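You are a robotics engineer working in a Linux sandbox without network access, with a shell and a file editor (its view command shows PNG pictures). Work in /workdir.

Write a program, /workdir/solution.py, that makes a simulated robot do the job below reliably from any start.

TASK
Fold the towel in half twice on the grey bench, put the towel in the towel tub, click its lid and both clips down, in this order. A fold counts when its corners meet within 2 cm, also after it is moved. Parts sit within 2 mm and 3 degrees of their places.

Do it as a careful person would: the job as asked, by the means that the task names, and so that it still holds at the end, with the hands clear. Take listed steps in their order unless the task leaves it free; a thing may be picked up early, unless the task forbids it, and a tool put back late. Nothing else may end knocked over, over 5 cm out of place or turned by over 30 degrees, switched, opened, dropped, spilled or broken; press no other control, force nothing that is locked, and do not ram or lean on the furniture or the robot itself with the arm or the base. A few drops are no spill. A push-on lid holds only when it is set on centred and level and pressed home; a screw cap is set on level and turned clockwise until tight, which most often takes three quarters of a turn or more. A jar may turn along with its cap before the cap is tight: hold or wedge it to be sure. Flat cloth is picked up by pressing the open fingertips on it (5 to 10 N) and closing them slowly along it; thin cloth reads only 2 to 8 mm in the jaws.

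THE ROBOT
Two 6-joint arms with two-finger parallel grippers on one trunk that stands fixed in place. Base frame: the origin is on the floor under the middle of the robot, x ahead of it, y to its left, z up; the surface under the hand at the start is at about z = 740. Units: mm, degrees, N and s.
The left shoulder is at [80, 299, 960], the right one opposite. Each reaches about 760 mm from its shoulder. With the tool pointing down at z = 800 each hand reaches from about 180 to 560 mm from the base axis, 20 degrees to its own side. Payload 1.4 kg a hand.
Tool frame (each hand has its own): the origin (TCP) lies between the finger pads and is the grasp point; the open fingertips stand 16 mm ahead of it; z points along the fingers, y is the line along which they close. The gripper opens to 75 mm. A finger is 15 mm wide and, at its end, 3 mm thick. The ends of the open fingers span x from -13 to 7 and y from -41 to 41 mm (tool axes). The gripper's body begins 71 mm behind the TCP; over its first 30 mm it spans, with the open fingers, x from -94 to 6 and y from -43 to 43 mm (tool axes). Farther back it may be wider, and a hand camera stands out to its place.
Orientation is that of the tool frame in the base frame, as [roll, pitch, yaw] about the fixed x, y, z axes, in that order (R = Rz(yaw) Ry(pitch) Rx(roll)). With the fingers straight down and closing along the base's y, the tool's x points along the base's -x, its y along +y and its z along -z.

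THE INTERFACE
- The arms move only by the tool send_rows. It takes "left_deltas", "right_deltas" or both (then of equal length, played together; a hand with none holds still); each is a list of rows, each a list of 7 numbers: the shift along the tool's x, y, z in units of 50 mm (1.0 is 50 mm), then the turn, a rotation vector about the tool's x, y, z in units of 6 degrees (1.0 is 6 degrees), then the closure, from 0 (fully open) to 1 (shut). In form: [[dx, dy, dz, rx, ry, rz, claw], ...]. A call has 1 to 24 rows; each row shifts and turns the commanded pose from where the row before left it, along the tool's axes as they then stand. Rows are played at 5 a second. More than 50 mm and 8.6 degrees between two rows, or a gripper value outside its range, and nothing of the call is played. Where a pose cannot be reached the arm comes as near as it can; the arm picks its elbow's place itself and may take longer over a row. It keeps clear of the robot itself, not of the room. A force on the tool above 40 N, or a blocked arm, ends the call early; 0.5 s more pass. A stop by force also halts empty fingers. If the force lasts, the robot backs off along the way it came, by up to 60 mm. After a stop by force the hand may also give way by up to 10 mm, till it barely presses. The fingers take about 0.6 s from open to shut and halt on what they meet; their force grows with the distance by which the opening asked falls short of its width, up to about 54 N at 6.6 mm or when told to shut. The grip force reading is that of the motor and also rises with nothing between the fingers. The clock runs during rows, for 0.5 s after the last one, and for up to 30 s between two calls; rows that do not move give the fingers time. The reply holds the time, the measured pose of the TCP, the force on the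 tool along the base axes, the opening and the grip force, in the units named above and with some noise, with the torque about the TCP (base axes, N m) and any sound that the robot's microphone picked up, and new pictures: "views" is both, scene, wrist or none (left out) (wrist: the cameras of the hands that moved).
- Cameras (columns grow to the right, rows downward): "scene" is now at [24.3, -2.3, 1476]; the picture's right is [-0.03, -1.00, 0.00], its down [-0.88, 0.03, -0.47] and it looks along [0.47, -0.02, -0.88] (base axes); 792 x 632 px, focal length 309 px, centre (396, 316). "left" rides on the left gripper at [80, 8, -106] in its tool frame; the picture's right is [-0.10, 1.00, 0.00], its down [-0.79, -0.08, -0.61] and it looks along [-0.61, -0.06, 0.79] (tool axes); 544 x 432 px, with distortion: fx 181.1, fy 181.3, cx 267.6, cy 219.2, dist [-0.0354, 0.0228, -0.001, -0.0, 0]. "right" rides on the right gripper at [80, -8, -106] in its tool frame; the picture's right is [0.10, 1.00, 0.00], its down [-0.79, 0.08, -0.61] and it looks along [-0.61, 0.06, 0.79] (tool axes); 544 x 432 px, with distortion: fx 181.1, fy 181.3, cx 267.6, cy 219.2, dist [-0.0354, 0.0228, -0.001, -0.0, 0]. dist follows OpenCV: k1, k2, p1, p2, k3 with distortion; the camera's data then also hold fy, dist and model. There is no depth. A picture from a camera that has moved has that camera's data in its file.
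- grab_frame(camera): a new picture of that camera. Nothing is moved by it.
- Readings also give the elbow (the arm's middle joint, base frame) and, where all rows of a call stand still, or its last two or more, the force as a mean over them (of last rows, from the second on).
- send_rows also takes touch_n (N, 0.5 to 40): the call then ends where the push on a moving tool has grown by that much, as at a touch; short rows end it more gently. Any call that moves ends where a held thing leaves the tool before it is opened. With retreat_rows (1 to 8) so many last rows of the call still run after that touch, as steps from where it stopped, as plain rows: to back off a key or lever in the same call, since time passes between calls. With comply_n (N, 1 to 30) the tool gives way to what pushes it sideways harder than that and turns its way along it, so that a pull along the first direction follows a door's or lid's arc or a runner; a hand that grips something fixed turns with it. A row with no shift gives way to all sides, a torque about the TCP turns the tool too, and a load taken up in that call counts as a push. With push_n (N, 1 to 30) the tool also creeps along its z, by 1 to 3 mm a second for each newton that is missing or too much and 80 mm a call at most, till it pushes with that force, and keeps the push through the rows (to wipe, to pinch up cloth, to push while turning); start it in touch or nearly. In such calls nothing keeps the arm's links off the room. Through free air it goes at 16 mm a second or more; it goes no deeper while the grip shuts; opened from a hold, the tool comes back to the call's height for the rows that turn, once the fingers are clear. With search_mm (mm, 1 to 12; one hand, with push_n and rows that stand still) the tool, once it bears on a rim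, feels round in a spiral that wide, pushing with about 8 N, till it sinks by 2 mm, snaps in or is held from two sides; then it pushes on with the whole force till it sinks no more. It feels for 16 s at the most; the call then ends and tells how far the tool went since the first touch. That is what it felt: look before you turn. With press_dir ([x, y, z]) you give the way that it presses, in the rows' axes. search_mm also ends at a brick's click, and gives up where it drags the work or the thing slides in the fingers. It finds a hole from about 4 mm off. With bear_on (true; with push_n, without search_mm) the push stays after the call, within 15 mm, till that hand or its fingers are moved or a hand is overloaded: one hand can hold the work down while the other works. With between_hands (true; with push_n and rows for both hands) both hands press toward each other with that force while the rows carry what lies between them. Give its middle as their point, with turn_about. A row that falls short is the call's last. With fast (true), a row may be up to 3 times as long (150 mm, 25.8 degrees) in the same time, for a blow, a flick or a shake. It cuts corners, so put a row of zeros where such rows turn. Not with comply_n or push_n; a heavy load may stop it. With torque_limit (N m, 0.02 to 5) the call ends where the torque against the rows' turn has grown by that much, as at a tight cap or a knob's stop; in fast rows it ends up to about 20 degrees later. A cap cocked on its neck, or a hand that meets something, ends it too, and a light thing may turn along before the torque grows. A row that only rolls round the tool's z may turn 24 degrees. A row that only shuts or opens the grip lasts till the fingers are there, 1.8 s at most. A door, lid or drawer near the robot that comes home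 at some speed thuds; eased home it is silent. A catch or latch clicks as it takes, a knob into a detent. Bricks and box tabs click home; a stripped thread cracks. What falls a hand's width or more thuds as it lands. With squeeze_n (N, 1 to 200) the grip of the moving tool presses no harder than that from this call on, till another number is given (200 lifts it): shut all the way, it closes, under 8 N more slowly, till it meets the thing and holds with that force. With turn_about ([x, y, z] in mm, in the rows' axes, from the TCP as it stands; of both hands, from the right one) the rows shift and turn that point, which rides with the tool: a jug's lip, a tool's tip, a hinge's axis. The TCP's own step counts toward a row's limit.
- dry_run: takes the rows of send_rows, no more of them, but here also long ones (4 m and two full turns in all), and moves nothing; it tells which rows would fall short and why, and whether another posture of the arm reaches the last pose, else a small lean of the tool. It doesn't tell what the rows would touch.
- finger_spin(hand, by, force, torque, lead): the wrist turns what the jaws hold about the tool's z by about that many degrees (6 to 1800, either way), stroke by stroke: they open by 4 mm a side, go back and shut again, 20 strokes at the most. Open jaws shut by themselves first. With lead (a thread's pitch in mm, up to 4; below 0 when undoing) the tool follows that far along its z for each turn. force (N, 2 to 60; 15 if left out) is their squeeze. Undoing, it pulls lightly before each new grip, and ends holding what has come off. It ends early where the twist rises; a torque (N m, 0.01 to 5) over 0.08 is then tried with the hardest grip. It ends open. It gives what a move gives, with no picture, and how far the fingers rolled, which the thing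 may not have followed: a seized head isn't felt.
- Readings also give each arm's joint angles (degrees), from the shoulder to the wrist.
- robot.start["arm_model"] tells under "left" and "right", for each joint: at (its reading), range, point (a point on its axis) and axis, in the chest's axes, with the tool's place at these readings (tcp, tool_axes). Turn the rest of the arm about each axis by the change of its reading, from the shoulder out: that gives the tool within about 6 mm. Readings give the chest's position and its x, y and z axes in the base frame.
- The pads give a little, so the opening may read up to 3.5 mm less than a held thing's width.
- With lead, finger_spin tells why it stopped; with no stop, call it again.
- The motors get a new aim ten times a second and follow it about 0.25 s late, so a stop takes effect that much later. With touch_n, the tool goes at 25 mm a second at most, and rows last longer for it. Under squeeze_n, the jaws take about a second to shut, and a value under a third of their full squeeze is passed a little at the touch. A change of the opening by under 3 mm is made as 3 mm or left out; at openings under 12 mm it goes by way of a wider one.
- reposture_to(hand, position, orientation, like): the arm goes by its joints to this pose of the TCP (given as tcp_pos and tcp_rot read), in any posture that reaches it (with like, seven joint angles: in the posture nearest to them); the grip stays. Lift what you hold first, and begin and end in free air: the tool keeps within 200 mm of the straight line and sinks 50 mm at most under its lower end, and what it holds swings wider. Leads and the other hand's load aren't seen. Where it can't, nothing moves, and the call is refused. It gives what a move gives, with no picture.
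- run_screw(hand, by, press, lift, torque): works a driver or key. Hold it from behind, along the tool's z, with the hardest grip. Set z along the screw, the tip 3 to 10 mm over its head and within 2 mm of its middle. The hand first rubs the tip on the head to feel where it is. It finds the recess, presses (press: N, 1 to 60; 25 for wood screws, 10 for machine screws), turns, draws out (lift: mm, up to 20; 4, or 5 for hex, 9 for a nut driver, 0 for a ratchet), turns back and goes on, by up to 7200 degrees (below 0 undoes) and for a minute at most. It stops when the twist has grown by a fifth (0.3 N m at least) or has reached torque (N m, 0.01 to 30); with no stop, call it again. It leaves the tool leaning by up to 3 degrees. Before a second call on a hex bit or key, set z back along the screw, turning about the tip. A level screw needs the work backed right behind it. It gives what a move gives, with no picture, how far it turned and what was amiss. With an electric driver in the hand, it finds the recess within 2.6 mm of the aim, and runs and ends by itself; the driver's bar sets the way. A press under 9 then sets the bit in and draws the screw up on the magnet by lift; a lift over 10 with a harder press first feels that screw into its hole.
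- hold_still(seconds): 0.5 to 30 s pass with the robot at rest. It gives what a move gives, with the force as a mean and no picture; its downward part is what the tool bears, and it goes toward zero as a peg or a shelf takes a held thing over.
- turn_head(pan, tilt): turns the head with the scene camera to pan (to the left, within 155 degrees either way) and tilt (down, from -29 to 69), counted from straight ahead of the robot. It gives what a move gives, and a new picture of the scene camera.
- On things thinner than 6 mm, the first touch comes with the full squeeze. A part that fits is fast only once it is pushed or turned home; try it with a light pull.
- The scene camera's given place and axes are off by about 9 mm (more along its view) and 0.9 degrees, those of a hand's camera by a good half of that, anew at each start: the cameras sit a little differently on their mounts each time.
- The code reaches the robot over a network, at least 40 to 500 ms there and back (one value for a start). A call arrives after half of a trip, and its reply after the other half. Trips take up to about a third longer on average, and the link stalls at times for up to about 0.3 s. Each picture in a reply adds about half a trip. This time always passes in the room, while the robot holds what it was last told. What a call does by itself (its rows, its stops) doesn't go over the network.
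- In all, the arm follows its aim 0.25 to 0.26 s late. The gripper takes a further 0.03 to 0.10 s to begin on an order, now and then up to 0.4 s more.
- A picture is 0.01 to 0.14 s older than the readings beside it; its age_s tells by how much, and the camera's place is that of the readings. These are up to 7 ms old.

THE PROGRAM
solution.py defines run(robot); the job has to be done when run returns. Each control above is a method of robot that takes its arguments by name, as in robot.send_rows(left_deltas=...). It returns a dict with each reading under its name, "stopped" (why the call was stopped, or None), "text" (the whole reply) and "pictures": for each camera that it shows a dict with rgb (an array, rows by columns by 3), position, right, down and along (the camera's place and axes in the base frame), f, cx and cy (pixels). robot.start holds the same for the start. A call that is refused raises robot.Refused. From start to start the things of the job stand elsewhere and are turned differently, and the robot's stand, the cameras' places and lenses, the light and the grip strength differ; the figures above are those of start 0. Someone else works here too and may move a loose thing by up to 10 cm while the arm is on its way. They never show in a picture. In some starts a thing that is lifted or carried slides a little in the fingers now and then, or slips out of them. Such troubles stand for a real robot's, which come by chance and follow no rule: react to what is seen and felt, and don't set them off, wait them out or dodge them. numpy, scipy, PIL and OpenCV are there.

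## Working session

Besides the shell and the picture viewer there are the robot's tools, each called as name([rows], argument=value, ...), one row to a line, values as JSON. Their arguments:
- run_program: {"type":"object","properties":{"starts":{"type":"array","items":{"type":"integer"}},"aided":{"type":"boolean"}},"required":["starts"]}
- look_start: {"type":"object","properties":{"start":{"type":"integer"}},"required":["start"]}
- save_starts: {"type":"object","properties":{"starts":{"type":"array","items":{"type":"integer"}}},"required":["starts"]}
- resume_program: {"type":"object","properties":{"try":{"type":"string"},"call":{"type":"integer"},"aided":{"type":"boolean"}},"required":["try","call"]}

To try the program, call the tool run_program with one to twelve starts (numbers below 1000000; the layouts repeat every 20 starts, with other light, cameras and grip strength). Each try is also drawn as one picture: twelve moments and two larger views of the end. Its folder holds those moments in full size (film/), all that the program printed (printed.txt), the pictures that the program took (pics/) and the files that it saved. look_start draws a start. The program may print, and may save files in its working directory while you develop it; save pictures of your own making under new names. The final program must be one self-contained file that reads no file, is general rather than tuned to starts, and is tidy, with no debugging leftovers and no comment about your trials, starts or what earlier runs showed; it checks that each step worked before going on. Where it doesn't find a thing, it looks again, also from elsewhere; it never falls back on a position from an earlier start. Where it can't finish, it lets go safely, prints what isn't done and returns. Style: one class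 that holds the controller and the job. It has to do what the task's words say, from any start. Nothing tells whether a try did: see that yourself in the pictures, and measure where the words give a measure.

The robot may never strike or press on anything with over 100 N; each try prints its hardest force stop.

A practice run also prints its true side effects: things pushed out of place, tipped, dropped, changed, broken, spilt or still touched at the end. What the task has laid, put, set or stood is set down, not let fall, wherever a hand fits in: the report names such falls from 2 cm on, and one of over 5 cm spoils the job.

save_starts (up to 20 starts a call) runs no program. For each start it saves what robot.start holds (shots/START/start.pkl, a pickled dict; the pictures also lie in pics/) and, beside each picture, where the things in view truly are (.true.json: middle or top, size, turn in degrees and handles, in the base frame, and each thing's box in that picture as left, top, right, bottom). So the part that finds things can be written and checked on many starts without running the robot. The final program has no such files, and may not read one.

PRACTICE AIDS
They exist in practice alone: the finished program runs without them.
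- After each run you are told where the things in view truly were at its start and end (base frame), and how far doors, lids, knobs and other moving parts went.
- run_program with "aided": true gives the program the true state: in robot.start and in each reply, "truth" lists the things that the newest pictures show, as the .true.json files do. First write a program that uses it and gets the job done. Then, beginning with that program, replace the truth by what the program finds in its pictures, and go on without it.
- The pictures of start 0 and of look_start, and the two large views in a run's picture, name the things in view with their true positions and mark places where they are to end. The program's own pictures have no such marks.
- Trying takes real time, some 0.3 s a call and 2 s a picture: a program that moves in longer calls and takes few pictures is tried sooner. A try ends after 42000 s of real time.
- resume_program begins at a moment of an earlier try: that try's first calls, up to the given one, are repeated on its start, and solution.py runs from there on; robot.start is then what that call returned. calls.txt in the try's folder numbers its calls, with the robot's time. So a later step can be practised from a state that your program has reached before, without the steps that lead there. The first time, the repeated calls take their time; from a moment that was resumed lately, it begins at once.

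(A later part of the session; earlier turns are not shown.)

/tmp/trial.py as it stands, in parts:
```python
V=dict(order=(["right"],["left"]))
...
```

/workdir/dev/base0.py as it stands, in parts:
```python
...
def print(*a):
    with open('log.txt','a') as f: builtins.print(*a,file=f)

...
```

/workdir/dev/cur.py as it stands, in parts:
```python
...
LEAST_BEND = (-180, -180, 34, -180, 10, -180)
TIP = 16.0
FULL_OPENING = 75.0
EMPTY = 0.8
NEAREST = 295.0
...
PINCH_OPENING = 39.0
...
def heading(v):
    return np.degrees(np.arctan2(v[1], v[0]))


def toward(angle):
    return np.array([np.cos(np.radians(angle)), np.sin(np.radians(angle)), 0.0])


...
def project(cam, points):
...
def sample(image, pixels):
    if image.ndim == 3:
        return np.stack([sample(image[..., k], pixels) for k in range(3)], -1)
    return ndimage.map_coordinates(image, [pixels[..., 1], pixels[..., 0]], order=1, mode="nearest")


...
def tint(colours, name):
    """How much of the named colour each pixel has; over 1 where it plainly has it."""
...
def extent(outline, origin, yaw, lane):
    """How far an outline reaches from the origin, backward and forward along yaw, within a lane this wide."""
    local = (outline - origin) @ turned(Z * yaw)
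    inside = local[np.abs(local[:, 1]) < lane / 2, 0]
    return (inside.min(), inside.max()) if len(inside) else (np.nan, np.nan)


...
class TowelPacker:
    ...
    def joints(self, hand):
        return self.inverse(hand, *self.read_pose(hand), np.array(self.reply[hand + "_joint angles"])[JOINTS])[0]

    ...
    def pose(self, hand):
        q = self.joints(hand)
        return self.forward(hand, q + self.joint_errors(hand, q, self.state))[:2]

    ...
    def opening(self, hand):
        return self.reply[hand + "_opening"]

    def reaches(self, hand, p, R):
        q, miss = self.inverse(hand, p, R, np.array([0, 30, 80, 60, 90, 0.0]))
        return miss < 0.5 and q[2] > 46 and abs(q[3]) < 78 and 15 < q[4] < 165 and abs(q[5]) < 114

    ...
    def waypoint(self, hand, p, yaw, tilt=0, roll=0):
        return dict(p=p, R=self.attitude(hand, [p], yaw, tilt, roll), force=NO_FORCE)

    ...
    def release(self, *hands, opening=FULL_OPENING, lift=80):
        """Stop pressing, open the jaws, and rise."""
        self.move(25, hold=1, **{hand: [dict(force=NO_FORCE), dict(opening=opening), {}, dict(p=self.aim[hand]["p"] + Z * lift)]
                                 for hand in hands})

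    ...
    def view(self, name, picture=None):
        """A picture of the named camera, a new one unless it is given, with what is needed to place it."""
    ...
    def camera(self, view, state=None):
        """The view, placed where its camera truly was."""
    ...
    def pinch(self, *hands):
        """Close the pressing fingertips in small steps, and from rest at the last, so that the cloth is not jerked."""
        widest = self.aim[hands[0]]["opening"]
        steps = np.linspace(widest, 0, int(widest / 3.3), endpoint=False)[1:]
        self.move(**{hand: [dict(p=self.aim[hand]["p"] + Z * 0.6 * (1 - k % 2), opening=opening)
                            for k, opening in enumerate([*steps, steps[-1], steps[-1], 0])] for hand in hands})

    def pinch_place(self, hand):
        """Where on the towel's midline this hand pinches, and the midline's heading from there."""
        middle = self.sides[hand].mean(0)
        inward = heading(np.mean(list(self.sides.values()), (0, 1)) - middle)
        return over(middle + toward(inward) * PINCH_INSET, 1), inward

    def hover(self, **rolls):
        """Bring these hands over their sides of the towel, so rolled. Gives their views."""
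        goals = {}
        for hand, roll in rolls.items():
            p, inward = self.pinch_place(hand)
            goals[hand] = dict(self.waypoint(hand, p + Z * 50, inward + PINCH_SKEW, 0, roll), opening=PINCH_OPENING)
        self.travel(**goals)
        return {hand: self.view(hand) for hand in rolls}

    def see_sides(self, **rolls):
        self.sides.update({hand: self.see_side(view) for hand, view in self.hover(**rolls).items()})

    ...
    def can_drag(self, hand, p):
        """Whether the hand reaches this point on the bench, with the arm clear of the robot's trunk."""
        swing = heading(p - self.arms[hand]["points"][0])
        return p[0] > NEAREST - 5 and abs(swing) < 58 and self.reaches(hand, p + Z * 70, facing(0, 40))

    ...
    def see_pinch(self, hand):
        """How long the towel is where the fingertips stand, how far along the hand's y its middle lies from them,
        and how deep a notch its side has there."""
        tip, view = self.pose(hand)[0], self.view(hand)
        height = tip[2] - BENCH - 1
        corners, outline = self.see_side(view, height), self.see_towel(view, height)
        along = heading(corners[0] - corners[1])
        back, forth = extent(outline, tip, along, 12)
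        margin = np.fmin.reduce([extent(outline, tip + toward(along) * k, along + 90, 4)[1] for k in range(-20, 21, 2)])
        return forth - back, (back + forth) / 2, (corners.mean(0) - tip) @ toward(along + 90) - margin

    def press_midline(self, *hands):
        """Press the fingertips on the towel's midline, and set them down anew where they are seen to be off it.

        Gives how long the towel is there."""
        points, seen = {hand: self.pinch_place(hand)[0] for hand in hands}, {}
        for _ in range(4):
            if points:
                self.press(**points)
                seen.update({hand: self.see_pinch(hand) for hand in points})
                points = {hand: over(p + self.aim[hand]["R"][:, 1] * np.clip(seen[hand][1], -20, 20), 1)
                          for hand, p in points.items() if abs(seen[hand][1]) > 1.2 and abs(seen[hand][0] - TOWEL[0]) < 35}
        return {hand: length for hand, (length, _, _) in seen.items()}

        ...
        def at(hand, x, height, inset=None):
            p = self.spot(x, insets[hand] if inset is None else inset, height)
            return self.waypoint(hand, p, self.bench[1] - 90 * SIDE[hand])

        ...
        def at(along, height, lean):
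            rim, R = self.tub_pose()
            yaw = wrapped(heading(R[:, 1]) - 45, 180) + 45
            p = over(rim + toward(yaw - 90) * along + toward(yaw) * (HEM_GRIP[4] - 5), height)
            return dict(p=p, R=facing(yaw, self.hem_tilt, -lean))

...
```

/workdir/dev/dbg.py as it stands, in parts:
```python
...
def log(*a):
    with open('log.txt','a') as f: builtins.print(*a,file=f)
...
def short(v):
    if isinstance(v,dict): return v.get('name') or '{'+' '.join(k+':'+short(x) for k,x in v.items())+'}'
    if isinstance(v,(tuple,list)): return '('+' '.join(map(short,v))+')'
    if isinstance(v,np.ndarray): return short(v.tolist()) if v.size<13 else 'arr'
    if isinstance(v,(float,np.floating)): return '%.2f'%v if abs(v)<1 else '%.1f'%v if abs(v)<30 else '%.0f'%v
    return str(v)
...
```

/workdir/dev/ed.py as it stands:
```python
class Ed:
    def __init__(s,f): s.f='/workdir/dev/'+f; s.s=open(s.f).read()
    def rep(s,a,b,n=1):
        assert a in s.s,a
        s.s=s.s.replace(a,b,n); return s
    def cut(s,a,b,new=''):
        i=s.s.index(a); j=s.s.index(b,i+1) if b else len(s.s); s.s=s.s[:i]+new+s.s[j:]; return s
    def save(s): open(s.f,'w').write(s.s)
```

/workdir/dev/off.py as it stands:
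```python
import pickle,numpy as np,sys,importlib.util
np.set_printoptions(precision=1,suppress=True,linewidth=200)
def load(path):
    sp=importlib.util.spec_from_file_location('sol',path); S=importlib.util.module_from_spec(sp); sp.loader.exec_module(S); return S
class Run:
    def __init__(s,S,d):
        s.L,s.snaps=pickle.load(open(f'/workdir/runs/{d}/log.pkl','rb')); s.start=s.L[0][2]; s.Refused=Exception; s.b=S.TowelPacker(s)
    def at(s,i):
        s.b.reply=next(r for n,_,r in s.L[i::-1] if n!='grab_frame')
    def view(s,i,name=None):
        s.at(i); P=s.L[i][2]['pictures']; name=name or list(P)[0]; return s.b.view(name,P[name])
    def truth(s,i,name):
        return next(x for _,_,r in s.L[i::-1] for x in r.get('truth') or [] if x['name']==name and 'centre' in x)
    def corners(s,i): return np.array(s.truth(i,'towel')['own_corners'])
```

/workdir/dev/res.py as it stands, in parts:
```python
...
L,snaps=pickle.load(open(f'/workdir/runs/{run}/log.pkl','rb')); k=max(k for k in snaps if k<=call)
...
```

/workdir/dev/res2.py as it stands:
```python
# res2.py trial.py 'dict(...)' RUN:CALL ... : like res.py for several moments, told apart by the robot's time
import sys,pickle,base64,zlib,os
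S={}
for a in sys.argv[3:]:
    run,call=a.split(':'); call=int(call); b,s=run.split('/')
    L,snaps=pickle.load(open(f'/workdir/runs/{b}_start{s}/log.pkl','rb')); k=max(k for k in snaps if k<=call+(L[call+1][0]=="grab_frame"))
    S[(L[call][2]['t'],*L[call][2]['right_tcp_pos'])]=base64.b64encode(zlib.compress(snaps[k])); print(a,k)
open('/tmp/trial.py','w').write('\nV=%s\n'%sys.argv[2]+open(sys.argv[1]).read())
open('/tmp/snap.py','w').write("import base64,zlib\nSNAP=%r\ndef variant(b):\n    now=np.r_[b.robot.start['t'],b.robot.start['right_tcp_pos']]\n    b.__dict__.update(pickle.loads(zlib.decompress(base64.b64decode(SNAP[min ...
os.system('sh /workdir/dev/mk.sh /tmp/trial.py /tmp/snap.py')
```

View /workdir/pics/z.png

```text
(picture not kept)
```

```bash
cd /workdir/runs; grep -n -E "see_pinch|smooth|drag_towel|first_fold|see_side " 053_start250/log.txt | cut -c1-170 | head -70
```

```text
9:    see_side (left 291)
10:    see_side (right 282)
12:#6 t18 r17 drag_towel  l(378 104 109) e3 o39.0 r(518 -242 74) e4 o75.0 | 
13:#7 t23 r27 drag_towel  r(550 -244 27.9) e4 o75.0 | d 295 295 354 358 x464 c0(280 -355 743) c3(266 -1.0 741) top 745
14:#8 t25 r29 drag_towel  r(404 -311 69) e3 o75.0 | 
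16:    see_side (left 291)
17:    see_side (right 298)
19:    see_side (left 291)
20:    see_pinch (left (297 -1.00 4.4) 39)
21:    see_side (right 285)
22:    see_pinch (right (293 -0.28 2.7) 39)
24:    see_side (left 255)
25:    see_pinch (left (260 -1.7 6.0) 1.9)
26:    see_side (right 258)
27:    see_pinch (right (258 1.6 24.9) 1.9)
30:    see_side (right 291)
32:    see_side (right 284)
33:    see_pinch (right (285 -0.51 1.7) 39)
35:    see_side (right 262)
36:    see_pinch (right (261 -2.3 21.0) 1.8)
39:    see_side (right 293)
41:    see_side (right 289)
42:    see_pinch (right (286 0.96 0.43) 39)
44:    see_side (right 263)
45:    see_pinch (right (261 -2.6 21.9) 1.8)
48:    see_side (right 290)
50:    see_side (right 283)
51:    see_pinch (right (282 0.10 3.3) 39)
53:    see_side (right 262)
54:    see_pinch (right (260 -2.2 22.1) 1.8)
57:    see_side (right 284)
59:#43 t120 r372 drag_towel  l(391 102 110) e2 o55.0 r(334 -255 68) e3 o74.7 | 
60:#44 t124 r381 drag_towel  r(305 -259 28.7) e3 o74.7 | d 293 290 357 354 x461 c0(289 -372 741) c3(245 -17.0 741) top 750
61:#45 t127 r382 drag_towel  r(459 -309 72) e1 o74.7 | 
63:    see_side (left 289)
64:    see_side (right 292)
66:    see_side (right 289)
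67:    see_pinch (right (293 3.7 4.4) 39)
68:    see_side (left 286)
69:    see_pinch (left (292 -1.5 10.5) 39)
71:    see_side (right 287)
72:    see_pinch (right (294 1.7 4.0) 39)
73:    see_side (left 285)
74:    see_pinch (left (292 -2.3 10.0) 39)
76:    see_side (right 286)
77:    see_pinch (right (294 -0.49 3.5) 39)
78:    see_side (left 285)
79:    see_pinch (left (292 1.4 9.5) 39)
81:    see_side (left 285)
82:    see_pinch (left (292 -0.47 9.8) 39)
84:    see_side (right 260)
85:    see_pinch (right (261 -2.7 27.0) 1.9)
86:    see_side (left 255)
87:    see_pinch (left (262 -2.1 8.0) 1.9)
90:    see_side (right 287)
92:    see_side (right 285)
93:    see_pinch (right (285 2.6 0.18) 39)
95:    see_side (right 284)
96:    see_pinch (right (285 1.7 0.19) 39)
98:    see_side (right 283)
99:    see_pinch (right (285 -0.38 0.27) 39)
101:    see_side (right 259)
102:    see_pinch (right (261 -2.7 21.6) 1.9)
105:    see_side (right 290)
107:    see_side (right 285)
108:    see_pinch (right (285 3.0 -2.0) 39)
110:    see_side (right 283)
111:    see_pinch (right (285 0.86 -1.8) 39)
115:    see_side (right 257)
116:    see_pinch (right (261 -2.8 21.6) 1.9)
```

```bash
cd /workdir/runs; grep -E "see_pinch|pinch |see_side |PRINT|drag_towel" 053_start242/log.txt | cut -c1-170 | head -40; cd ../dev; cat p2.py | head -30
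```

```text
    see_side (left 287)
    see_side (right 279)
#6 t15 r16 drag_towel  l(311 64 109) e2 o38.0 r(457 -266 72) e1 o74.9 | 
#7 t19 r26 drag_towel  r(491 -265 28.8) e2 o74.9 | d 296 295 352 358 x463 c0(222 -390 743) c3(210 -38 741) top 744
#8 t21 r27 drag_towel  r(345 -337 69) e2 o74.9 | 
    see_side (left 288)
    see_side (right 293)
    see_side (left 292)
    see_pinch (left (298 2.1 4.6) 38)
    see_side (right 295)
    see_pinch (right (295 -0.14 3.4) 38)
    see_side (left 292)
    see_pinch (left (299 0.58 4.0) 38)
#17 t37 r82 pinch  l(359 -67 -1.2) e3 o1.8 r(371 -341 1.2) e3 o1.3 | d 250 259 357 358 x442 c0(258 -397 743) c3(224 -41 741) top 760
    see_side (left 256)
    see_pinch (left (263 -2.0 25.1) 1.8)
    see_side (right 250)
    see_pinch (right (254 -14.1 16.7) 1.3)
    see_side (left 284)
    see_side (right 257)
#24 t46 r104 drag_towel  l(327 74 109) e2 o39.3 r(477 -268 72) e1 o74.9 | 
#25 t51 r114 drag_towel  r(525 -263 27.7) e4 o74.9 | d 283 291 352 358 x457 c0(291 -406 743) c3(249 -56 741) top 754
#26 t52 r115 drag_towel  r(383 -349 68) e3 o74.9 | 
PRINT Stopped: the right hand cannot reach [ 399. -347.  791.]. Not done: fold the towel once, fold it again, put it in the tub, click the lid on, click both clips down, 
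# every pinch attempt: class by hand
import sys,re,glob,numpy as np,collections
rows=[]
for d in sorted(glob.glob('/workdir/runs/0[2-9]?_start*')):
    try: txt=open(d+'/log.txt').read()
    except Exception: continue
    b=int(d.split('/')[-1][:3]); last={}; n=0; after=0
    if b<int(sys.argv[1]) or ' park ' not in txt[:40]: continue
    for l in txt.split('\n'):
        m=re.match(r'#(\d+) t\d+ r\d+ pinch +l.* r\(',l)
        if m: n+=1; after=2; call=int(m[1])
        m=re.match(r' +see_pinch \((\w+) \((\S+) (\S+) ([^)]+)\) ([^)]+)\)',l)
        if m:
            h=m[1]; u,v,notch,o=map(float,m.groups()[1:]); sd=1 if h=='left' else -1
            ln,off=(u,v+sd*{'left':4.3,'right':1.3}[h]*(b==35)) if b>=35 else (u+v,(u-v)/2)
            if after:
                after-=1
                c='empty' if o<1.5 else 'gather' if ln<last[h][0]-43 else 'off' if abs(off)>5.5 else 'notch' if notch>14 else 'ok'
                rows.append(dict(h=h,n=n,c=c,ln0=last[h][0],off0=last[h][1],no0=last[h][2],ln=ln,off=off,notch=notch,o=o,d=d.split('/')[-1],call=call,b=b))
            last[h]=ln,off,notch
if __name__=='__main__':
  for h in('left','right'):
    for first in(1,0): print(h,first,dict(collections.Counter(r['c'] for r in rows if r['h']==h and (r['n']==1)==first and r['b']!=35)))
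  for r in sorted(rows,key=lambda r:(r['h'],r['c'])):
    if r['n']==1 and r['c']!='ok' and r['b']!=35: print('{h} {c} before {ln0:.0f} {off0:.1f} {no0:.1f} after {ln:.0f} {off:.1f} {notch:.0f} o{o} {d} {call}'.format(**r))
  for h in('left','right'): print(h,'ok',np.percentile([[r[k] for k in('ln0','off0','no0','ln','off','notch')] for r in rows if r['h']==h and r['n']==1 and r['c']=='ok' and r['b']!=35],[10,50,90],axis=0).round(1).T.tolist())
```

```bash
cd /workdir/dev; cat > p6.py <<'E'
# attitude of each hand at each first pinch, with the outcome
import sys,re,glob,pickle,numpy as np
from off import *
S=load('/workdir/dev/cur.py'); rows=[]
for d in sorted(glob.glob('/workdir/runs/0[4-9]?_start*')):
    b=int(d.split('/')[-1][:3])
    if b<42 or not glob.glob(d+'/log.pkl'): continue
    txt=open(d+'/log.txt').read()
    if ' park ' not in txt[:40]: continue
    R=Run(S,d.split('/')[-1]); L=R.L; B=R.b
    m=re.search(r'#(\d+) t\d+ r\d+ pinch (.*)',txt); k=int(m[1]); B.__dict__.update(pickle.loads(R.snaps[k])); R.at(k)
    res={x[0]:list(map(float,x[1:])) for x in re.findall(r'see_pinch \((\w+) \((\S+) (\S+) ([^)]+)\) ([^)]+)\)',txt[m.end():])[:2]}
    c=np.array(R.truth(k-1,'towel')['own_corners'])
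    o='%s/%s:%d'%(d[-12:-9],d[-3:],k)
    for h in S.HANDS:
        A=B.aim[h]['R']; p,Rr=B.pose(h); yaw=S.heading(-A[:,0]); 
        o+=' | %s q5 %4.0f yaw %4.0f tilt %3.0f/%4.1f p %4.0f %4.0f  len %3.0f off %5.1f notch %4.1f o %.1f'%(h[0],B.joints(h)[5],yaw,np.degrees(np.arcsin(A[:,2]@S.toward(yaw))),np.degrees(np.arcsin(Rr[:,2]@S.toward(yaw))),*p[:2],*res[h])
    print(o)
E
python3 p6.py
```

```text
042/160:17 | l q5  -34 yaw  -77 tilt   0/ 0.5 p  410   27  len 254 off  -0.3 notch  7.0 o 2.0 | r q5  -86 yaw  103 tilt  -0/ 0.1 p  425 -246  len 261 off   0.0 notch  4.1 o 2.0
042/161:18 | l q5  -34 yaw  -77 tilt  -0/ 0.5 p  407   29  len 255 off  -0.1 notch  9.3 o 1.8 | r q5  -86 yaw  103 tilt   0/ 0.3 p  420 -244  len 260 off   0.6 notch  7.0 o 1.8
042/165:15 | l q5  -49 yaw  -81 tilt  -0/ 0.2 p  435   86  len 253 off  -0.3 notch  6.9 o 1.7 | r q5  -73 yaw   99 tilt   0/ 0.2 p  430 -192  len 259 off   0.1 notch  4.5 o 2.0
047/169:17 | l q5  -50 yaw  -81 tilt   0/ 0.1 p  423  105  len 264 off   1.6 notch  9.7 o 1.9 | r q5  -67 yaw   99 tilt  -0/-0.4 p  414 -169  len 259 off   0.6 notch  7.3 o 1.9
047/178:21 | l q5  -56 yaw  -85 tilt   0/ 0.1 p  431  131  len 264 off   0.9 notch 10.0 o 1.9 | r q5  -67 yaw   95 tilt  -0/ 0.0 p  405 -144  len 259 off  -1.2 notch  6.9 o 1.9
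047/184:15 | l q5  -34 yaw  -78 tilt   3/ 2.8 p  423  -25  len 261 off  -0.9 notch 10.6 o 2.0 | r q5  -97 yaw  102 tilt  -0/ 0.3 p  429 -301  len 258 off  -0.1 notch 10.0 o 1.8
047/186:15 | l q5  -32 yaw  -77 tilt   0/ 0.3 p  410  -26  len 264 off   0.1 notch  8.7 o 2.0 | r q5  -92 yaw  103 tilt   0/ 0.3 p  424 -298  len 260 off  -0.2 notch  7.6 o 2.0
047/187:17 | l q5  -33 yaw  -77 tilt   3/ 3.1 p  426  -28  len 260 off  -1.4 notch 16.9 o 1.9 | r q5  -93 yaw  103 tilt   0/-0.0 p  434 -303  len 259 off  -0.4 notch  5.9 o 1.9
047/190:17 | l q5  -31 yaw  -78 tilt   6/ 5.6 p  425  -36  len 261 off  -0.1 notch  9.1 o 1.8 | r q5 -101 yaw  102 tilt  -0/ 0.3 p  428 -311  len 261 off  -1.0 notch  5.5 o 2.0
047/193:15 | l q5  -50 yaw  -81 tilt  -0/ 0.4 p  441   99  len 261 off   0.4 notch 11.6 o 1.9 | r q5  -78 yaw   99 tilt   0/ 0.1 p  433 -176  len 261 off  -0.9 notch  6.9 o 1.9
047/194:15 | l q5  -31 yaw  -79 tilt   3/ 3.2 p  441  -17  len 261 off   0.7 notch  8.9 o 2.0 | r q5  -94 yaw  101 tilt   0/ 0.5 p  439 -291  len 261 off  -0.2 notch  6.4 o 2.0
047/196:17 | l q5  -38 yaw  -78 tilt   0/ 0.2 p  423   13  len 261 off  -0.9 notch 10.4 o 2.0 | r q5  -89 yaw  102 tilt  -0/ 0.2 p  428 -262  len 258 off  -0.4 notch  9.6 o 2.0
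047/197:18 | l q5  -43 yaw  -84 tilt  15/15.0 p  456  -48  len 260 off  -3.3 notch  1.5 o 1.9 | r q5  -91 yaw   96 tilt  -0/ 0.2 p  434 -317  len 261 off  -1.1 notch  9.1 o 1.9
047/199:17 | l q5  -23 yaw  -76 tilt   3/ 2.8 p  386  -59  len 264 off  -1.4 notch 10.8 o 1.9 | r q5 -105 yaw  104 tilt   0/ 0.2 p  401 -337  len 259 off  -1.8 notch  6.0 o 1.9
048/200:15 | l q5  -34 yaw  -77 tilt   0/ 0.3 p  406   26  len 262 off   0.7 notch  7.2 o 1.8 | r q5  -87 yaw  103 tilt   0/ 0.2 p  422 -248  len 261 off  -1.4 notch  5.7 o 1.8
048/201:17 | l q5  -34 yaw  -77 tilt   0/ 0.3 p  410   28  len 263 off   0.8 notch 10.0 o 1.9 | r q5  -86 yaw  103 tilt   0/ 0.3 p  423 -244  len 259 off  -0.9 notch  7.5 o 1.9
048/202:17 | l q5  -23 yaw  -76 tilt   0/-0.1 p  360  -69  len 261 off  -0.7 notch 27.6 o 2.1 | r q5 -105 yaw  104 tilt   0/ 0.1 p  379 -342  len 259 off  -0.2 notch  7.7 o 1.8
048/203:18 | l q5  -29 yaw  -80 tilt  15/14.6 p  410  -70  len 261 off   0.5 notch 24.4 o 2.0 | r q5  -99 yaw  100 tilt   0/ 0.2 p  410 -344  len 286 off -12.0 notch -3.4 o 0.0
048/205:21 | l q5  -49 yaw  -82 tilt  -0/-0.1 p  435   90  len 261 off   1.1 notch 14.3 o 1.8 | r q5  -72 yaw   98 tilt   0/ 0.2 p  426 -186  len 258 off  -0.1 notch  8.4 o 2.0
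048/208:15 | l q5  -41 yaw  -78 tilt   0/ 0.3 p  432   16  len 261 off   0.2 notch  7.1 o 1.9 | r q5  -88 yaw  102 tilt  -0/ 0.4 p  445 -255  len 261 off  -1.5 notch  4.6 o 1.9
048/209:19 | l q5  -50 yaw  -82 tilt  -0/ 0.4 p  426  101  len 290 off -13.0 notch  4.7 o 0.0 | r q5  -67 yaw   98 tilt  -0/-0.3 p  412 -172  len 263 off   0.4 notch 10.9 o 2.0
048/211:17 | l q5  -35 yaw  -78 tilt   3/ 2.6 p  410  -17  len 263 off  -1.5 notch 11.5 o 1.9 | r q5  -92 yaw  102 tilt  -0/-0.1 p  420 -293  len 259 off  -0.4 notch  6.7 o 1.9
048/212:19 | l q5  -40 yaw  -83 tilt  -0/ 0.2 p  385   19  len 261 off  -0.9 notch  9.6 o 2.0 | r q5  -83 yaw   97 tilt   0/ 0.4 p  368 -258  len 262 off  -0.3 notch  6.8 o 2.0
048/215:17 | l q5  -41 yaw  -81 tilt  15/14.6 p  453  -27  len 258 off  -1.3 notch 10.7 o 1.9 | r q5  -89 yaw   99 tilt   0/-0.1 p  445 -303  len 262 off  -0.5 notch  7.4 o 1.9
048/217:15 | l q5  -43 yaw  -84 tilt  15/15.3 p  458  -47  len 259 off  -0.6 notch  0.7 o 2.0 | r q5  -91 yaw   96 tilt  -0/ 0.1 p  437 -315  len 261 off   1.0 notch  7.0 o 2.0
048/219:15 | l q5  -23 yaw  -76 tilt   3/ 2.8 p  385  -56  len 262 off   0.2 notch 10.2 o 2.0 | r q5 -103 yaw  104 tilt  -0/ 0.0 p  401 -330  len 258 off   0.0 notch  8.4 o 2.0
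052/222:18 | l q5  -23 yaw  -76 tilt   0/ 0.5 p  359  -72  len 263 off  -2.9 notch 11.5 o 2.2 | r q5 -104 yaw  104 tilt   0/ 0.4 p  371 -342  len 277 off  -7.9 notch 15.7 o 0.6
052/223:17 | l q5  -29 yaw  -79 tilt  15/14.7 p  411  -69  len 259 off  -1.4 notch 11.5 o 1.9 | r q5 -100 yaw  101 tilt   0/ 0.1 p  420 -343  len 261 off   0.4 notch  6.6 o 1.9
052/224:15 | l q5  -34 yaw  -78 tilt   3/ 3.0 p  422  -23  len 260 off  -0.4 notch 10.4 o 1.8 | r q5  -97 yaw  102 tilt  -0/ 0.3 p  431 -299  len 260 off  -0.6 notch  8.3 o 1.8
052/225:17 | l q5  -49 yaw  -81 tilt  -0/ 0.4 p  437   85  len 264 off  -0.1 notch  7.4 o 1.8 | r q5  -73 yaw   99 tilt  -0/ 0.1 p  429 -192  len 260 off   0.1 notch  7.3 o 1.8
052/226:15 | l q5  -31 yaw  -77 tilt   0/ 0.5 p  408  -27  len 264 off   0.6 notch  7.8 o 1.9 | r q5  -92 yaw  103 tilt   0/-0.1 p  428 -301  len 261 off  -0.1 notch  3.8 o 1.9
052/227:15 | l q5  -32 yaw  -78 tilt  -0/ 0.1 p  421  -26  len 261 off   0.3 notch  1.9 o 1.9 | r q5  -92 yaw  102 tilt   0/ 0.2 p  428 -298  len 259 off  -0.6 notch  7.6 o 1.9
052/230:17 | l q5  -31 yaw  -78 tilt   6/ 6.0 p  422  -41  len 264 off  -1.7 notch 27.5 o 1.8 | r q5 -102 yaw  102 tilt  -0/ 0.1 p  429 -317  len 259 off  -0.4 notch  7.2 o 2.0
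052/233:15 | l q5  -51 yaw  -81 tilt   0/ 0.0 p  440   98  len 261 off   0.8 notch 12.1 o 2.0 | r q5  -77 yaw   99 tilt  -0/ 0.4 p  434 -178  len 263 off  -0.2 notch  6.0 o 2.0
052/234:15 | l q5  -31 yaw  -79 tilt   3/ 3.4 p  443  -19  len 264 off  -2.1 notch 32.0 o 1.8 | r q5  -94 yaw  101 tilt  -0/ 0.3 p  443 -290  len 258 off  -1.2 notch  6.2 o 1.8
052/236:15 | l q5  -37 yaw  -77 tilt  -0/-0.0 p  426   14  len 262 off   0.0 notch  9.4 o 2.0 | r q5  -90 yaw  103 tilt  -0/ 0.3 p  439 -262  len 261 off  -1.2 notch  6.4 o 2.0
052/237:15 | l q5  -44 yaw  -83 tilt  15/15.1 p  462  -46  len 259 off  -0.9 notch  0.8 o 2.0 | r q5  -91 yaw   96 tilt   0/ 0.4 p  437 -314  len 261 off  -0.2 notch  9.2 o 1.6
052/238:18 | l q5  -56 yaw  -85 tilt   0/ 0.0 p  433  131  len 264 off   0.7 notch 10.9 o 1.9 | r q5  -67 yaw   95 tilt   0/ 0.2 p  410 -144  len 260 off  -0.8 notch  7.3 o 1.9
053/240:15 | l q5  -34 yaw  -77 tilt  -0/-0.2 p  415   31  len 261 off  -0.7 notch  9.7 o 1.9 | r q5  -86 yaw  103 tilt   0/ 0.1 p  424 -246  len 258 off  -0.4 notch  8.1 o 1.9
053/241:15 | l q5  -34 yaw  -77 tilt   0/ 0.1 p  411   29  len 262 off  -0.3 notch  9.7 o 1.8 | r q5  -86 yaw  103 tilt   0/ 0.4 p  423 -246  len 261 off  -0.7 notch  6.4 o 2.0
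053/242:17 | l q5  -22 yaw  -76 tilt   0/ 0.4 p  359  -67  len 263 off  -2.0 notch 25.1 o 1.8 | r q5 -104 yaw  104 tilt   0/ 0.3 p  371 -341  len 254 off -14.1 notch 16.7 o 1.3
053/244:15 | l q5  -33 yaw  -78 tilt   0/ 0.3 p  420  -22  len 262 off  -0.8 notch 23.3 o 2.0 | r q5  -97 yaw  102 tilt   0/ 0.1 p  429 -300  len 258 off  -0.1 notch  8.0 o 1.8
053/245:15 | l q5  -49 yaw  -82 tilt   0/ 0.2 p  438   87  len 261 off   0.9 notch  9.7 o 1.6 | r q5  -72 yaw   98 tilt  -0/-0.0 p  429 -189  len 259 off  -1.1 notch  8.7 o 1.6
053/246:15 | l q5  -32 yaw  -77 tilt   0/ 0.1 p  411  -25  len 263 off   0.1 notch  7.8 o 1.9 | r q5  -93 yaw  103 tilt   0/-0.0 p  423 -299  len 257 off   0.7 notch  9.0 o 1.8
053/247:20 | l q5  -33 yaw  -78 tilt   3/ 3.3 p  421  -28  len 262 off  -0.4 notch  1.4 o 1.9 | r q5  -93 yaw  102 tilt   0/-0.1 p  426 -304  len 259 off   0.2 notch  7.4 o 1.9
053/249:22 | l q5  -49 yaw  -82 tilt   0/ 0.4 p  419  102  len 263 off   2.2 notch  9.4 o 2.1 | r q5  -67 yaw   98 tilt   0/-0.1 p  410 -173  len 260 off  -0.4 notch  6.9 o 1.9
053/250:15 | l q5  -32 yaw  -78 tilt   6/ 6.1 p  422  -36  len 260 off  -1.7 notch  6.0 o 1.9 | r q5 -101 yaw  102 tilt   0/ 0.0 p  427 -314  len 258 off   1.6 notch 24.9 o 1.9
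053/253:15 | l q5  -49 yaw  -82 tilt  -0/ 0.1 p  432   96  len 289 off  16.0 notch -1.0 o 0.0 | r q5  -77 yaw   98 tilt  -0/ 0.5 p  430 -181  len 260 off   0.5 notch 11.7 o 1.9
053/258:19 | l q5  -56 yaw  -85 tilt  -0/ 0.1 p  429  129  len 262 off   1.1 notch 10.4 o 1.9 | r q5  -67 yaw   95 tilt   0/ 0.2 p  405 -144  len 259 off  -1.6 notch  7.7 o 1.9
053/259:17 | l q5  -24 yaw  -76 tilt   3/ 3.2 p  386  -58  len 261 off  -0.4 notch  8.9 o 1.9 | r q5 -105 yaw  104 tilt  -0/ 0.3 p  402 -335  len 258 off  -1.2 notch  7.3 o 1.9
054/260:19 | l q5  -35 yaw  -77 tilt  -0/ 0.4 p  407   44  len 264 off  -1.1 notch  9.9 o 2.0 | r q5  -88 yaw  103 tilt  -0/-0.2 p  420 -256  len 261 off  -0.8 notch  5.7 o 2.0
054/262:19 | l q5  -24 yaw  -76 tilt  -0/ 0.4 p  359  -59  len 263 off  -1.4 notch 21.5 o 2.3 | r q5 -106 yaw  104 tilt  -0/ 0.2 p  377 -348  len 261 off   0.5 notch  8.1 o 2.0
054/263:17 | l q5  -29 yaw  -79 tilt  15/14.6 p  410  -62  len 257 off  -0.6 notch  9.5 o 1.8 | r q5 -101 yaw  101 tilt   0/-0.0 p  414 -353  len 261 off   0.3 notch  7.1 o 2.1
054/264:15 | l q5  -33 yaw  -78 tilt   3/ 3.0 p  418  -21  len 264 off  -1.6 notch 26.7 o 1.9 | r q5  -99 yaw  102 tilt   0/ 0.0 p  427 -315  len 261 off   0.3 notch  7.4 o 1.9
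054/269:19 | l q5  -51 yaw  -82 tilt  -0/ 0.7 p  428  107  len 291 off -18.5 notch  3.0 o 0.0 | r q5  -66 yaw   98 tilt  -0/ 0.0 p  412 -172  len 262 off   1.4 notch 12.4 o 1.8
054/270:19 | l q5  -33 yaw  -78 tilt   6/ 6.0 p  421  -16  len 262 off  -1.9 notch  9.0 o 2.2 | r q5 -102 yaw  102 tilt   0/-0.3 p  427 -325  len 260 off  -1.3 notch  5.9 o 2.0
054/273:15 | l q5  -51 yaw  -82 tilt   0/ 0.2 p  438  106  len 263 off  -2.3 notch 22.1 o 1.9 | r q5  -79 yaw   98 tilt  -0/ 0.3 p  423 -193  len 262 off   0.5 notch  3.7 o 1.9
054/274:15 | l q5  -31 yaw  -79 tilt   3/ 2.9 p  439   -1  len 263 off  -0.2 notch 13.2 o 2.0 | r q5  -95 yaw  101 tilt   0/ 0.1 p  440 -296  len 259 off  -1.6 notch  5.7 o 2.0
```

```bash
cd /workdir/dev; python3 n2.py 047 048 052 053 | cut -c1-150
```

```text
start lie | F1 | folded spread (side out) | turned | in tub | end | grips z/opening | slides
 169 x |  8  7 | 11 ( -0  -8) | 15 ( -2  -6) |  8 (  3  -3) |  8 top 44 | -0/2.6 5/4.8 | 1 1 pinches 1
 178 x |  7  6 | 10 (  4  -6) | 13 (  2  -5) | 10 ( -2   7) | 10 top 36 | -0/3.0 4/4.8 | 0 1 pinches 1
 184 x |  5  6 |  8 ( -0  -4) | 13 ( -0  -2) | 13 (  2  12) | 13 top 28 | 6/2.9 7/5.3 | 0 1 pinches 1
 186 a |  5  6 |  9 ( -4  -4) | 14 ( -4  -2) | 14 ( -2   4) | 14 top 23 | 3/2.9 8/6.4 | 0 1 pinches 1
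 187 a |  5  8 | 14 (  2  -6) | 17 (  1  -4) | 12 (  3   8) | 12 top 23 | 4/3.1 7/5.3 | 0 1 pinches 1
 190 x |  5  7 | 11 (  4  -4) | 14 (  4  -4) | 16 (  4   7) | 16 top 28 | 4/3.0 6/4.8 | 0 1 pinches 1
 193 a |  9  7 |  9 ( -1  -2) | 13 ( -2  -1) | 12 ( -1   9) | 12 top 22 | -0/3.0 4/4.3 | 0 1 pinches 1
 194 a |  7  7 |  8 ( -1  -1) | 10 ( -1   0) | 13 ( -0  10) | 13 top 23 | 4/2.8 9/4.8 | 0 2 pinches 1
 196 x |  9  7 |  9 ( -1  -2) | 11 ( -2  -2) | 14 (  2  10) | 14 top 22 | 3/2.8 6/4.8 | 0 1 pinches 1
 197 x |  8  7 | 11 (  6   2) | 11 (  5   2) | 19 (  9  14) | 19 top 23 | 5/3.0 5/4.9 | 0 2 pinches 1
 199 x |  6 13 | 13 (  6  -2) | 15 (  6   0) | 22 (  9  14) | 22 top 28 | 2/3.6 5/5.2 | 0 2 pinches 1
 200 x |  6  7 | 10 ( -1  -4) | 14 ( -2  -4) | 13 (  3  10) | 13 top 22 | 7/3.0 8/5.0 | 0 1 pinches 1
 201 x |  7  7 |  9 ( -2  -1) | 13 ( -2   0) | 14 (  1  10) | 14 top 22 | 7/3.0 7/4.9 | 0 2 pinches 1
 202 x |  6 89 | 89 ( 41  -2) | 88 ( 40   0) | 84 ( 38  10) | 84 top 30 | 5/2.8 12/5.6 | 0 1 pinches 1
 203 x |  8 14 | 16 (  3  -3) | 19 (  2  -2) | 19 (  2  15) | 19 top 40 | 9/3.1 10/5.1 | 1 2 pinches 1
 205 a |  9 10 | 14 ( -5  -6) | 14 ( -4  -4) | 21 ( -6  10) | 21 top 23 | -0/2.9 7/4.9 | 0 1 pinches 1
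 208 a |  7  7 |  9 ( -3  -2) | 13 ( -3   0) | 14 ( -3  12) | 14 top 27 | 4/3.1 6/4.8 | 0 1 pinches 1
 209 x |  6  6 | 12 ( -2  -6) | 16 ( -2  -4) | 15 (  2   6) | 15 top 24 | 3/2.7 6/4.7 | 1 2 pinches 2
 211 a | 10  8 | 10 ( -0  -4) | 13 ( -2  -2) | 15 ( -4  12) | 15 top 32 | 4/2.7 10/4.9 | 0 1 pinches 1
 212 x |  9  5 | 10 ( -2  -2) | 10 ( -4  -2) |  7 ( -1   3) |  7 top 18 | 4/3.1 5/4.7 | 0 2 pinches 1
 215 a |  6  7 | 12 ( -0  -6) | 16 ( -2  -4) |  9 ( -3   1) |  9 top 19 | 4/2.6 7/4.4 | 0 1 pinches 1
 217 x |  7  8 | 10 (  1  -3) | 12 ( -0  -2) | 14 ( -4  11) | 14 top 32 | 5/3.1 6/4.8 | 0 1 pinches 1
 219 x |  7  9 | 11 (  2  -8) | 13 (  1  -6) | 11 (  2   4) | 11 top 41 | 2/2.9 6/4.9 | 0 1 pinches 1
 222 x |  5  5 |  6 (  2   0) | 10 (  2   2) | 10 (  2   6) | 10 top 18 | 9/2.8 7/4.7 | 1 2 pinches 2
 223 x | 10  6 |  9 (  2  -3) | 12 (  1  -2) | 15 (  4  10) | 15 top 21 | 9/3.0 11/4.9 | 0 1 pinches 1
 224 x |  4  7 |  8 ( -2  -3) | 13 ( -2  -2) |  8 ( -1   2) |  8 top 19 | 3/2.9 6/4.9 | 0 1 pinches 1
 225 a |  8  6 | 15 ( -8  -4) | 16 ( -9  -3) | 14 (-12   4) | 14 top 19 | 2/2.9 5/4.8 | 0 2 pinches 1
 226 a |  4  4 |  8 ( -4  -1) | 11 ( -4   1) | 11 ( -6   6) | 11 top 28 | 8/3.1 9/5.0 | 1 2 pinches 1
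 227 a | 13  7 | 13 ( -6   2) | 14 ( -6   3) | 22 ( -9  16) | 22 top 24 | 7/3.1 8/4.8 | 0 2 pinches 1
 230 x |  8 10 | 10 (  0  -6) | 13 ( -0  -4) | 13 (  6   2) | 13 top 46 | 2/2.9 6/4.9 | 0 1 pinches 3
 233 a |  7  7 | 10 ( -2  -4) | 12 ( -2  -4) |  9 ( -2   2) |  9 top 18 | 1/2.9 4/4.9 | 1 2 pinches 1
 234 a |  6  4 |  7 ( -4  -1) | 10 ( -4   0) | 13 ( -6   8) | 12 top 19 | 6/3.0 8/4.8 | 0 1 pinches 2
 236 x |  6  6 | 10 ( -5  -2) | 10 ( -4  -0) | 13 ( -7   8) | 13 top 32 | 4/2.9 6/4.7 | 0 1 pinches 1
 237 x |  9  7 |  9 ( -2  -0) | 10 ( -4   0) |  8 ( -2   4) |  9 top 18 | 2/2.8 7/4.4 | 0 1 pinches 1
 238 x |  8  7 | 13 ( -1  -7) | 17 ( -1  -5) | 85 ( 36  56) | 86 top 73 | 2/2.7 5/5.1 | 0 1 pinches 1
 240 x |  7  6 | 12 ( -2  -6) | 14 ( -2  -4) |  8 (  0   2) |  9 top 19 | 6/3.0 8/5.0 | 0 1 pinches 1
 241 x |  6  6 |  8 ( -3  -3) | 12 ( -4  -1) |  7 ( -2   1) |  7 top 18 | 4/3.5 7/5.5 | 0 1 pinches 1
242 -
 244 x |  7  6 |  9 (  4  -1) | 12 (  3   0) | 14 (  6   8) | 15 top 19 | 7/3.1 7/4.7 | 0 2 pinches 2
 245 a |  5  7 |  9 ( -0  -7) | 14 ( -1  -6) | 11 ( -2   8) | 11 top 19 | 3/3.2 7/4.8 | 0 1 pinches 1
 246 a |  7  6 |  7 ( -4  -0) | 11 ( -4   0) | 16 ( -6  14) | 16 top 23 | 4/2.9 5/15.1 8/5.0 | 1 3 pinches 1
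 247 a |  5  7 | 10 (  4  -2) | 12 (  2   0) | 11 (  3   6) | 12 top 20 | 6/3.1 8/4.7 | 1 1 pinches 1
 249 x |  8  7 | 13 (  0 -10) | 16 ( -1  -9) |  9 ( -1   0) |  9 top 25 | 5/2.7 7/4.8 | 0 1 pinches 1
 250 x | 34  9 | 107 (-16 -78) | 101 (  7  74) | 61 (-26  20) | 61 top 58 | 4/3.5 2/5.4 6/4.0 3/4.5 13/4.5 | 3 6 pinches 3
 253 a |  5  5 | 11 (  0  -4) | 14 ( -0  -2) |  9 ( -1   4) |  9 top 19 | 3/3.0 6/4.8 | 2 1 pinches 7
 258 x |  9  7 | 12 (  2  -8) | 14 (  1  -7) |  9 (  2   0) |  8 top 19 | 1/2.7 5/4.6 | 0 2 pinches 1
 259 x |  6  8 |  9 (  0  -5) | 10 ( -1  -4) |  7 (  1   1) |  7 top 19 | 4/2.9 5/5.0 | 0 1 pinches 1
```

```bash
cd /workdir/dev; cp job.py job_063.py; cp core.py core_063.py; python3 - <<'E'
from ed import Ed
e=Ed('job.py')
e.cut('        margin = np.fmin.reduce(','    def press_midline','''        lanes, outward = tip + toward(along) * np.arange(-20, 21, 2)[:, None], toward(along + 90)
        hem = np.array([p + outward * extent(outline, p, along + 90, 4)[1] for p in lanes])
        hem = hem[np.isfinite(hem[:, 0])]
        behind_clip = tint(sample(view["image"], project(self.camera(view), hem + outward * 5)), "yellow") > 0.5
        return forth - back, (back + forth) / 2, max((corners.mean(0) - hem[~behind_clip]) @ outward, default=0)

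''')
e.rep('''            p, inward = self.pinch_place(hand)
            goals[hand] = dict(self.waypoint(hand, p + Z * 50, inward + PINCH_SKEW, 0, roll), opening=PINCH_OPENING)
''','''            p, inward = self.pinch_place(hand)
            yaw = min(inward + PINCH_SKEW, self.swing(hand, p) + WRIST_TURN - 2)
            goals[hand] = dict(self.waypoint(hand, p + Z * 50, yaw, 0, roll), opening=PINCH_OPENING)
''')
e.rep('''        swing = heading(p - self.arms[hand]["points"][0])
        return p[0] > NEAREST - 5 and abs(swing) < 58 and''','''        return p[0] > NEAREST - 5 and abs(self.swing(hand, p)) < 58 and''')
e.save()
e=Ed('core.py')
e.rep('abs(q[5]) < 114','abs(q[5]) < WRIST_TURN')
e.rep('TIP = 16.0\n','WRIST_TURN = 114.0\nTIP = 16.0\n')
e.rep('''    def reaches(self''','''    def swing(self, hand, p):
        return heading(p - self.arms[hand]["points"][0])

    def reaches(self''')
e.save()
E
cat core.py job.py > cur.py
cat > p7.py <<'E'
# see_pinch offline on chosen pictures
import sys,pickle
from off import *
S=load('/workdir/dev/cur.py')
for a in '053/253:25 053/253:84 053/253:113 053/253:143 054/264:16 054/264:44 054/264:70 054/262:53 053/250:17 048/202:18 053/244:16 053/240:16'.split():
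    r,i=a.split(':'); i=int(i); R=Run(S,r.replace('/','_start')); B=R.b
    B.__dict__.update(pickle.loads(R.snaps[max(j for j in R.snaps if j<=i)])); v=R.view(i); B.view=lambda h:v
    print(a,v['name'],np.round(B.see_pinch(v['name']),1))
E
python3 p7.py
cat > t_w1.py <<'E'
def trial(s):
    global PINCH_INSET,PINCH_SKEW
    for inset,skew in V['tries']:
        PINCH_INSET,PINCH_SKEW=inset,skew
        s.release('right',opening=55,lift=50); s.see_sides(right=0); n=s.press_midline('right'); s.pinch('right')
        print(inset,skew,short(n),short((*s.see_pinch('right'),s.opening('right'))))
E
python3 res2.py t_w1.py 'dict(tries=((24,10),(39,10),(54,10)))' 053/250:15
```

```text
053/253:25 left [262.9  -4.3  36.4]
053/253:84 left [264.   -2.4   9.5]
053/253:113 left [264.1  -1.4   0. ]
053/253:143 left [260.8   1.3  14.9]
054/264:16 left [263.7  -1.6  26.7]
054/264:44 left [262.5  -0.8   7.1]
054/264:70 left [267.1   2.4   6.1]
054/262:53 left [263.    1.   42.2]
053/250:17 right [258.    1.6  24.9]
048/202:18 left [260.8  -0.7  27.6]
053/244:16 left [261.7  -0.8  23.3]
053/240:16 left [261.3  -0.6   9.7]
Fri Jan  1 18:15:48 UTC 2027
053/250:15 15
```

resume_program(try="053_start250", call=15, aided=true)

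```text
start 250: the program ran to its end; ended at 105 s after 26 calls; force stops 0; side effects: hand towel is still touched; picture: runs/064_start250/film.png
truly, at the start (base frame, mm): towel middle [401.0, -167.0, 742.0], its own corners [[258.0, -343.0, 743.0], [539.0, -343.0, 741.0], [550.0, 8.0, 741.0], [255.0, 10.0, 741.0]], 93% lying open; grey bench top [469.0, 300.0, 740.0], turned -90.0 degrees; towel tub top [584.0, 193.0, 744.0], turned 93.0 degrees; towel tub middle [584.0, 193.0, 769.0], turned 93.0 degrees; blue tub lid middle [340.0, 162.0, 758.0], turned -87.0 degrees; crumpled t-shirt middle [372.0, 495.0, 770.0], its own corners (two of the hem, then the upper outer ends) [[295.0, 515.0, 742.0], [361.0, 466.0, 744.0], [360.0, 409.0, 741.0], [317.0, 584.0, 741.0]], the middle of its top edge [471.0, 470.0, 749.0], 18% lying open; right tub clip middle [347.0, 30.0, 754.0], turned to 99.9 degrees (shut 0.0, open 100.0); left tub clip middle [334.0, 294.0, 754.0], turned to 99.9 degrees (shut 0.0, open 100.0); folded orange t-shirt middle [372.0, 785.0, 771.0], turned -89.0 degrees; folded orange t-shirt middle [381.0, 778.0, 750.0], turned -91.0 degrees
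truly, at the end (base frame, mm): towel middle [436.0, -170.0, 742.0], its own corners [[332.0, -362.0, 744.0], [590.0, -330.0, 741.0], [539.0, 24.0, 741.0], [281.0, -8.0, 741.0]], 89% lying open; towel tub middle [584.0, 193.0, 769.0], turned 93.0 degrees; blue tub lid middle [340.0, 162.0, 758.0], turned -87.0 degrees; right tub clip middle [347.0, 30.0, 754.0], turned to 99.9 degrees (shut 0.0, open 100.0)
truly, parts that move: right tub clip turns from 0 (shut) to 100 (open) degrees: 99.9 at the start, 99.9 to 99.9 on the way, 99.9 at the end; left tub clip turns from 0 (shut) to 100 (open) degrees: 99.9 at the start, 99.9 to 99.9 on the way, 99.9 at the end
24 10 {right:289} (263 -1.5 6.3 1.9)
39 10 {right:290} (261 -2.1 6.5 1.8)
54 10 {right:278} (261 -2.3 5.2 1.8)
```

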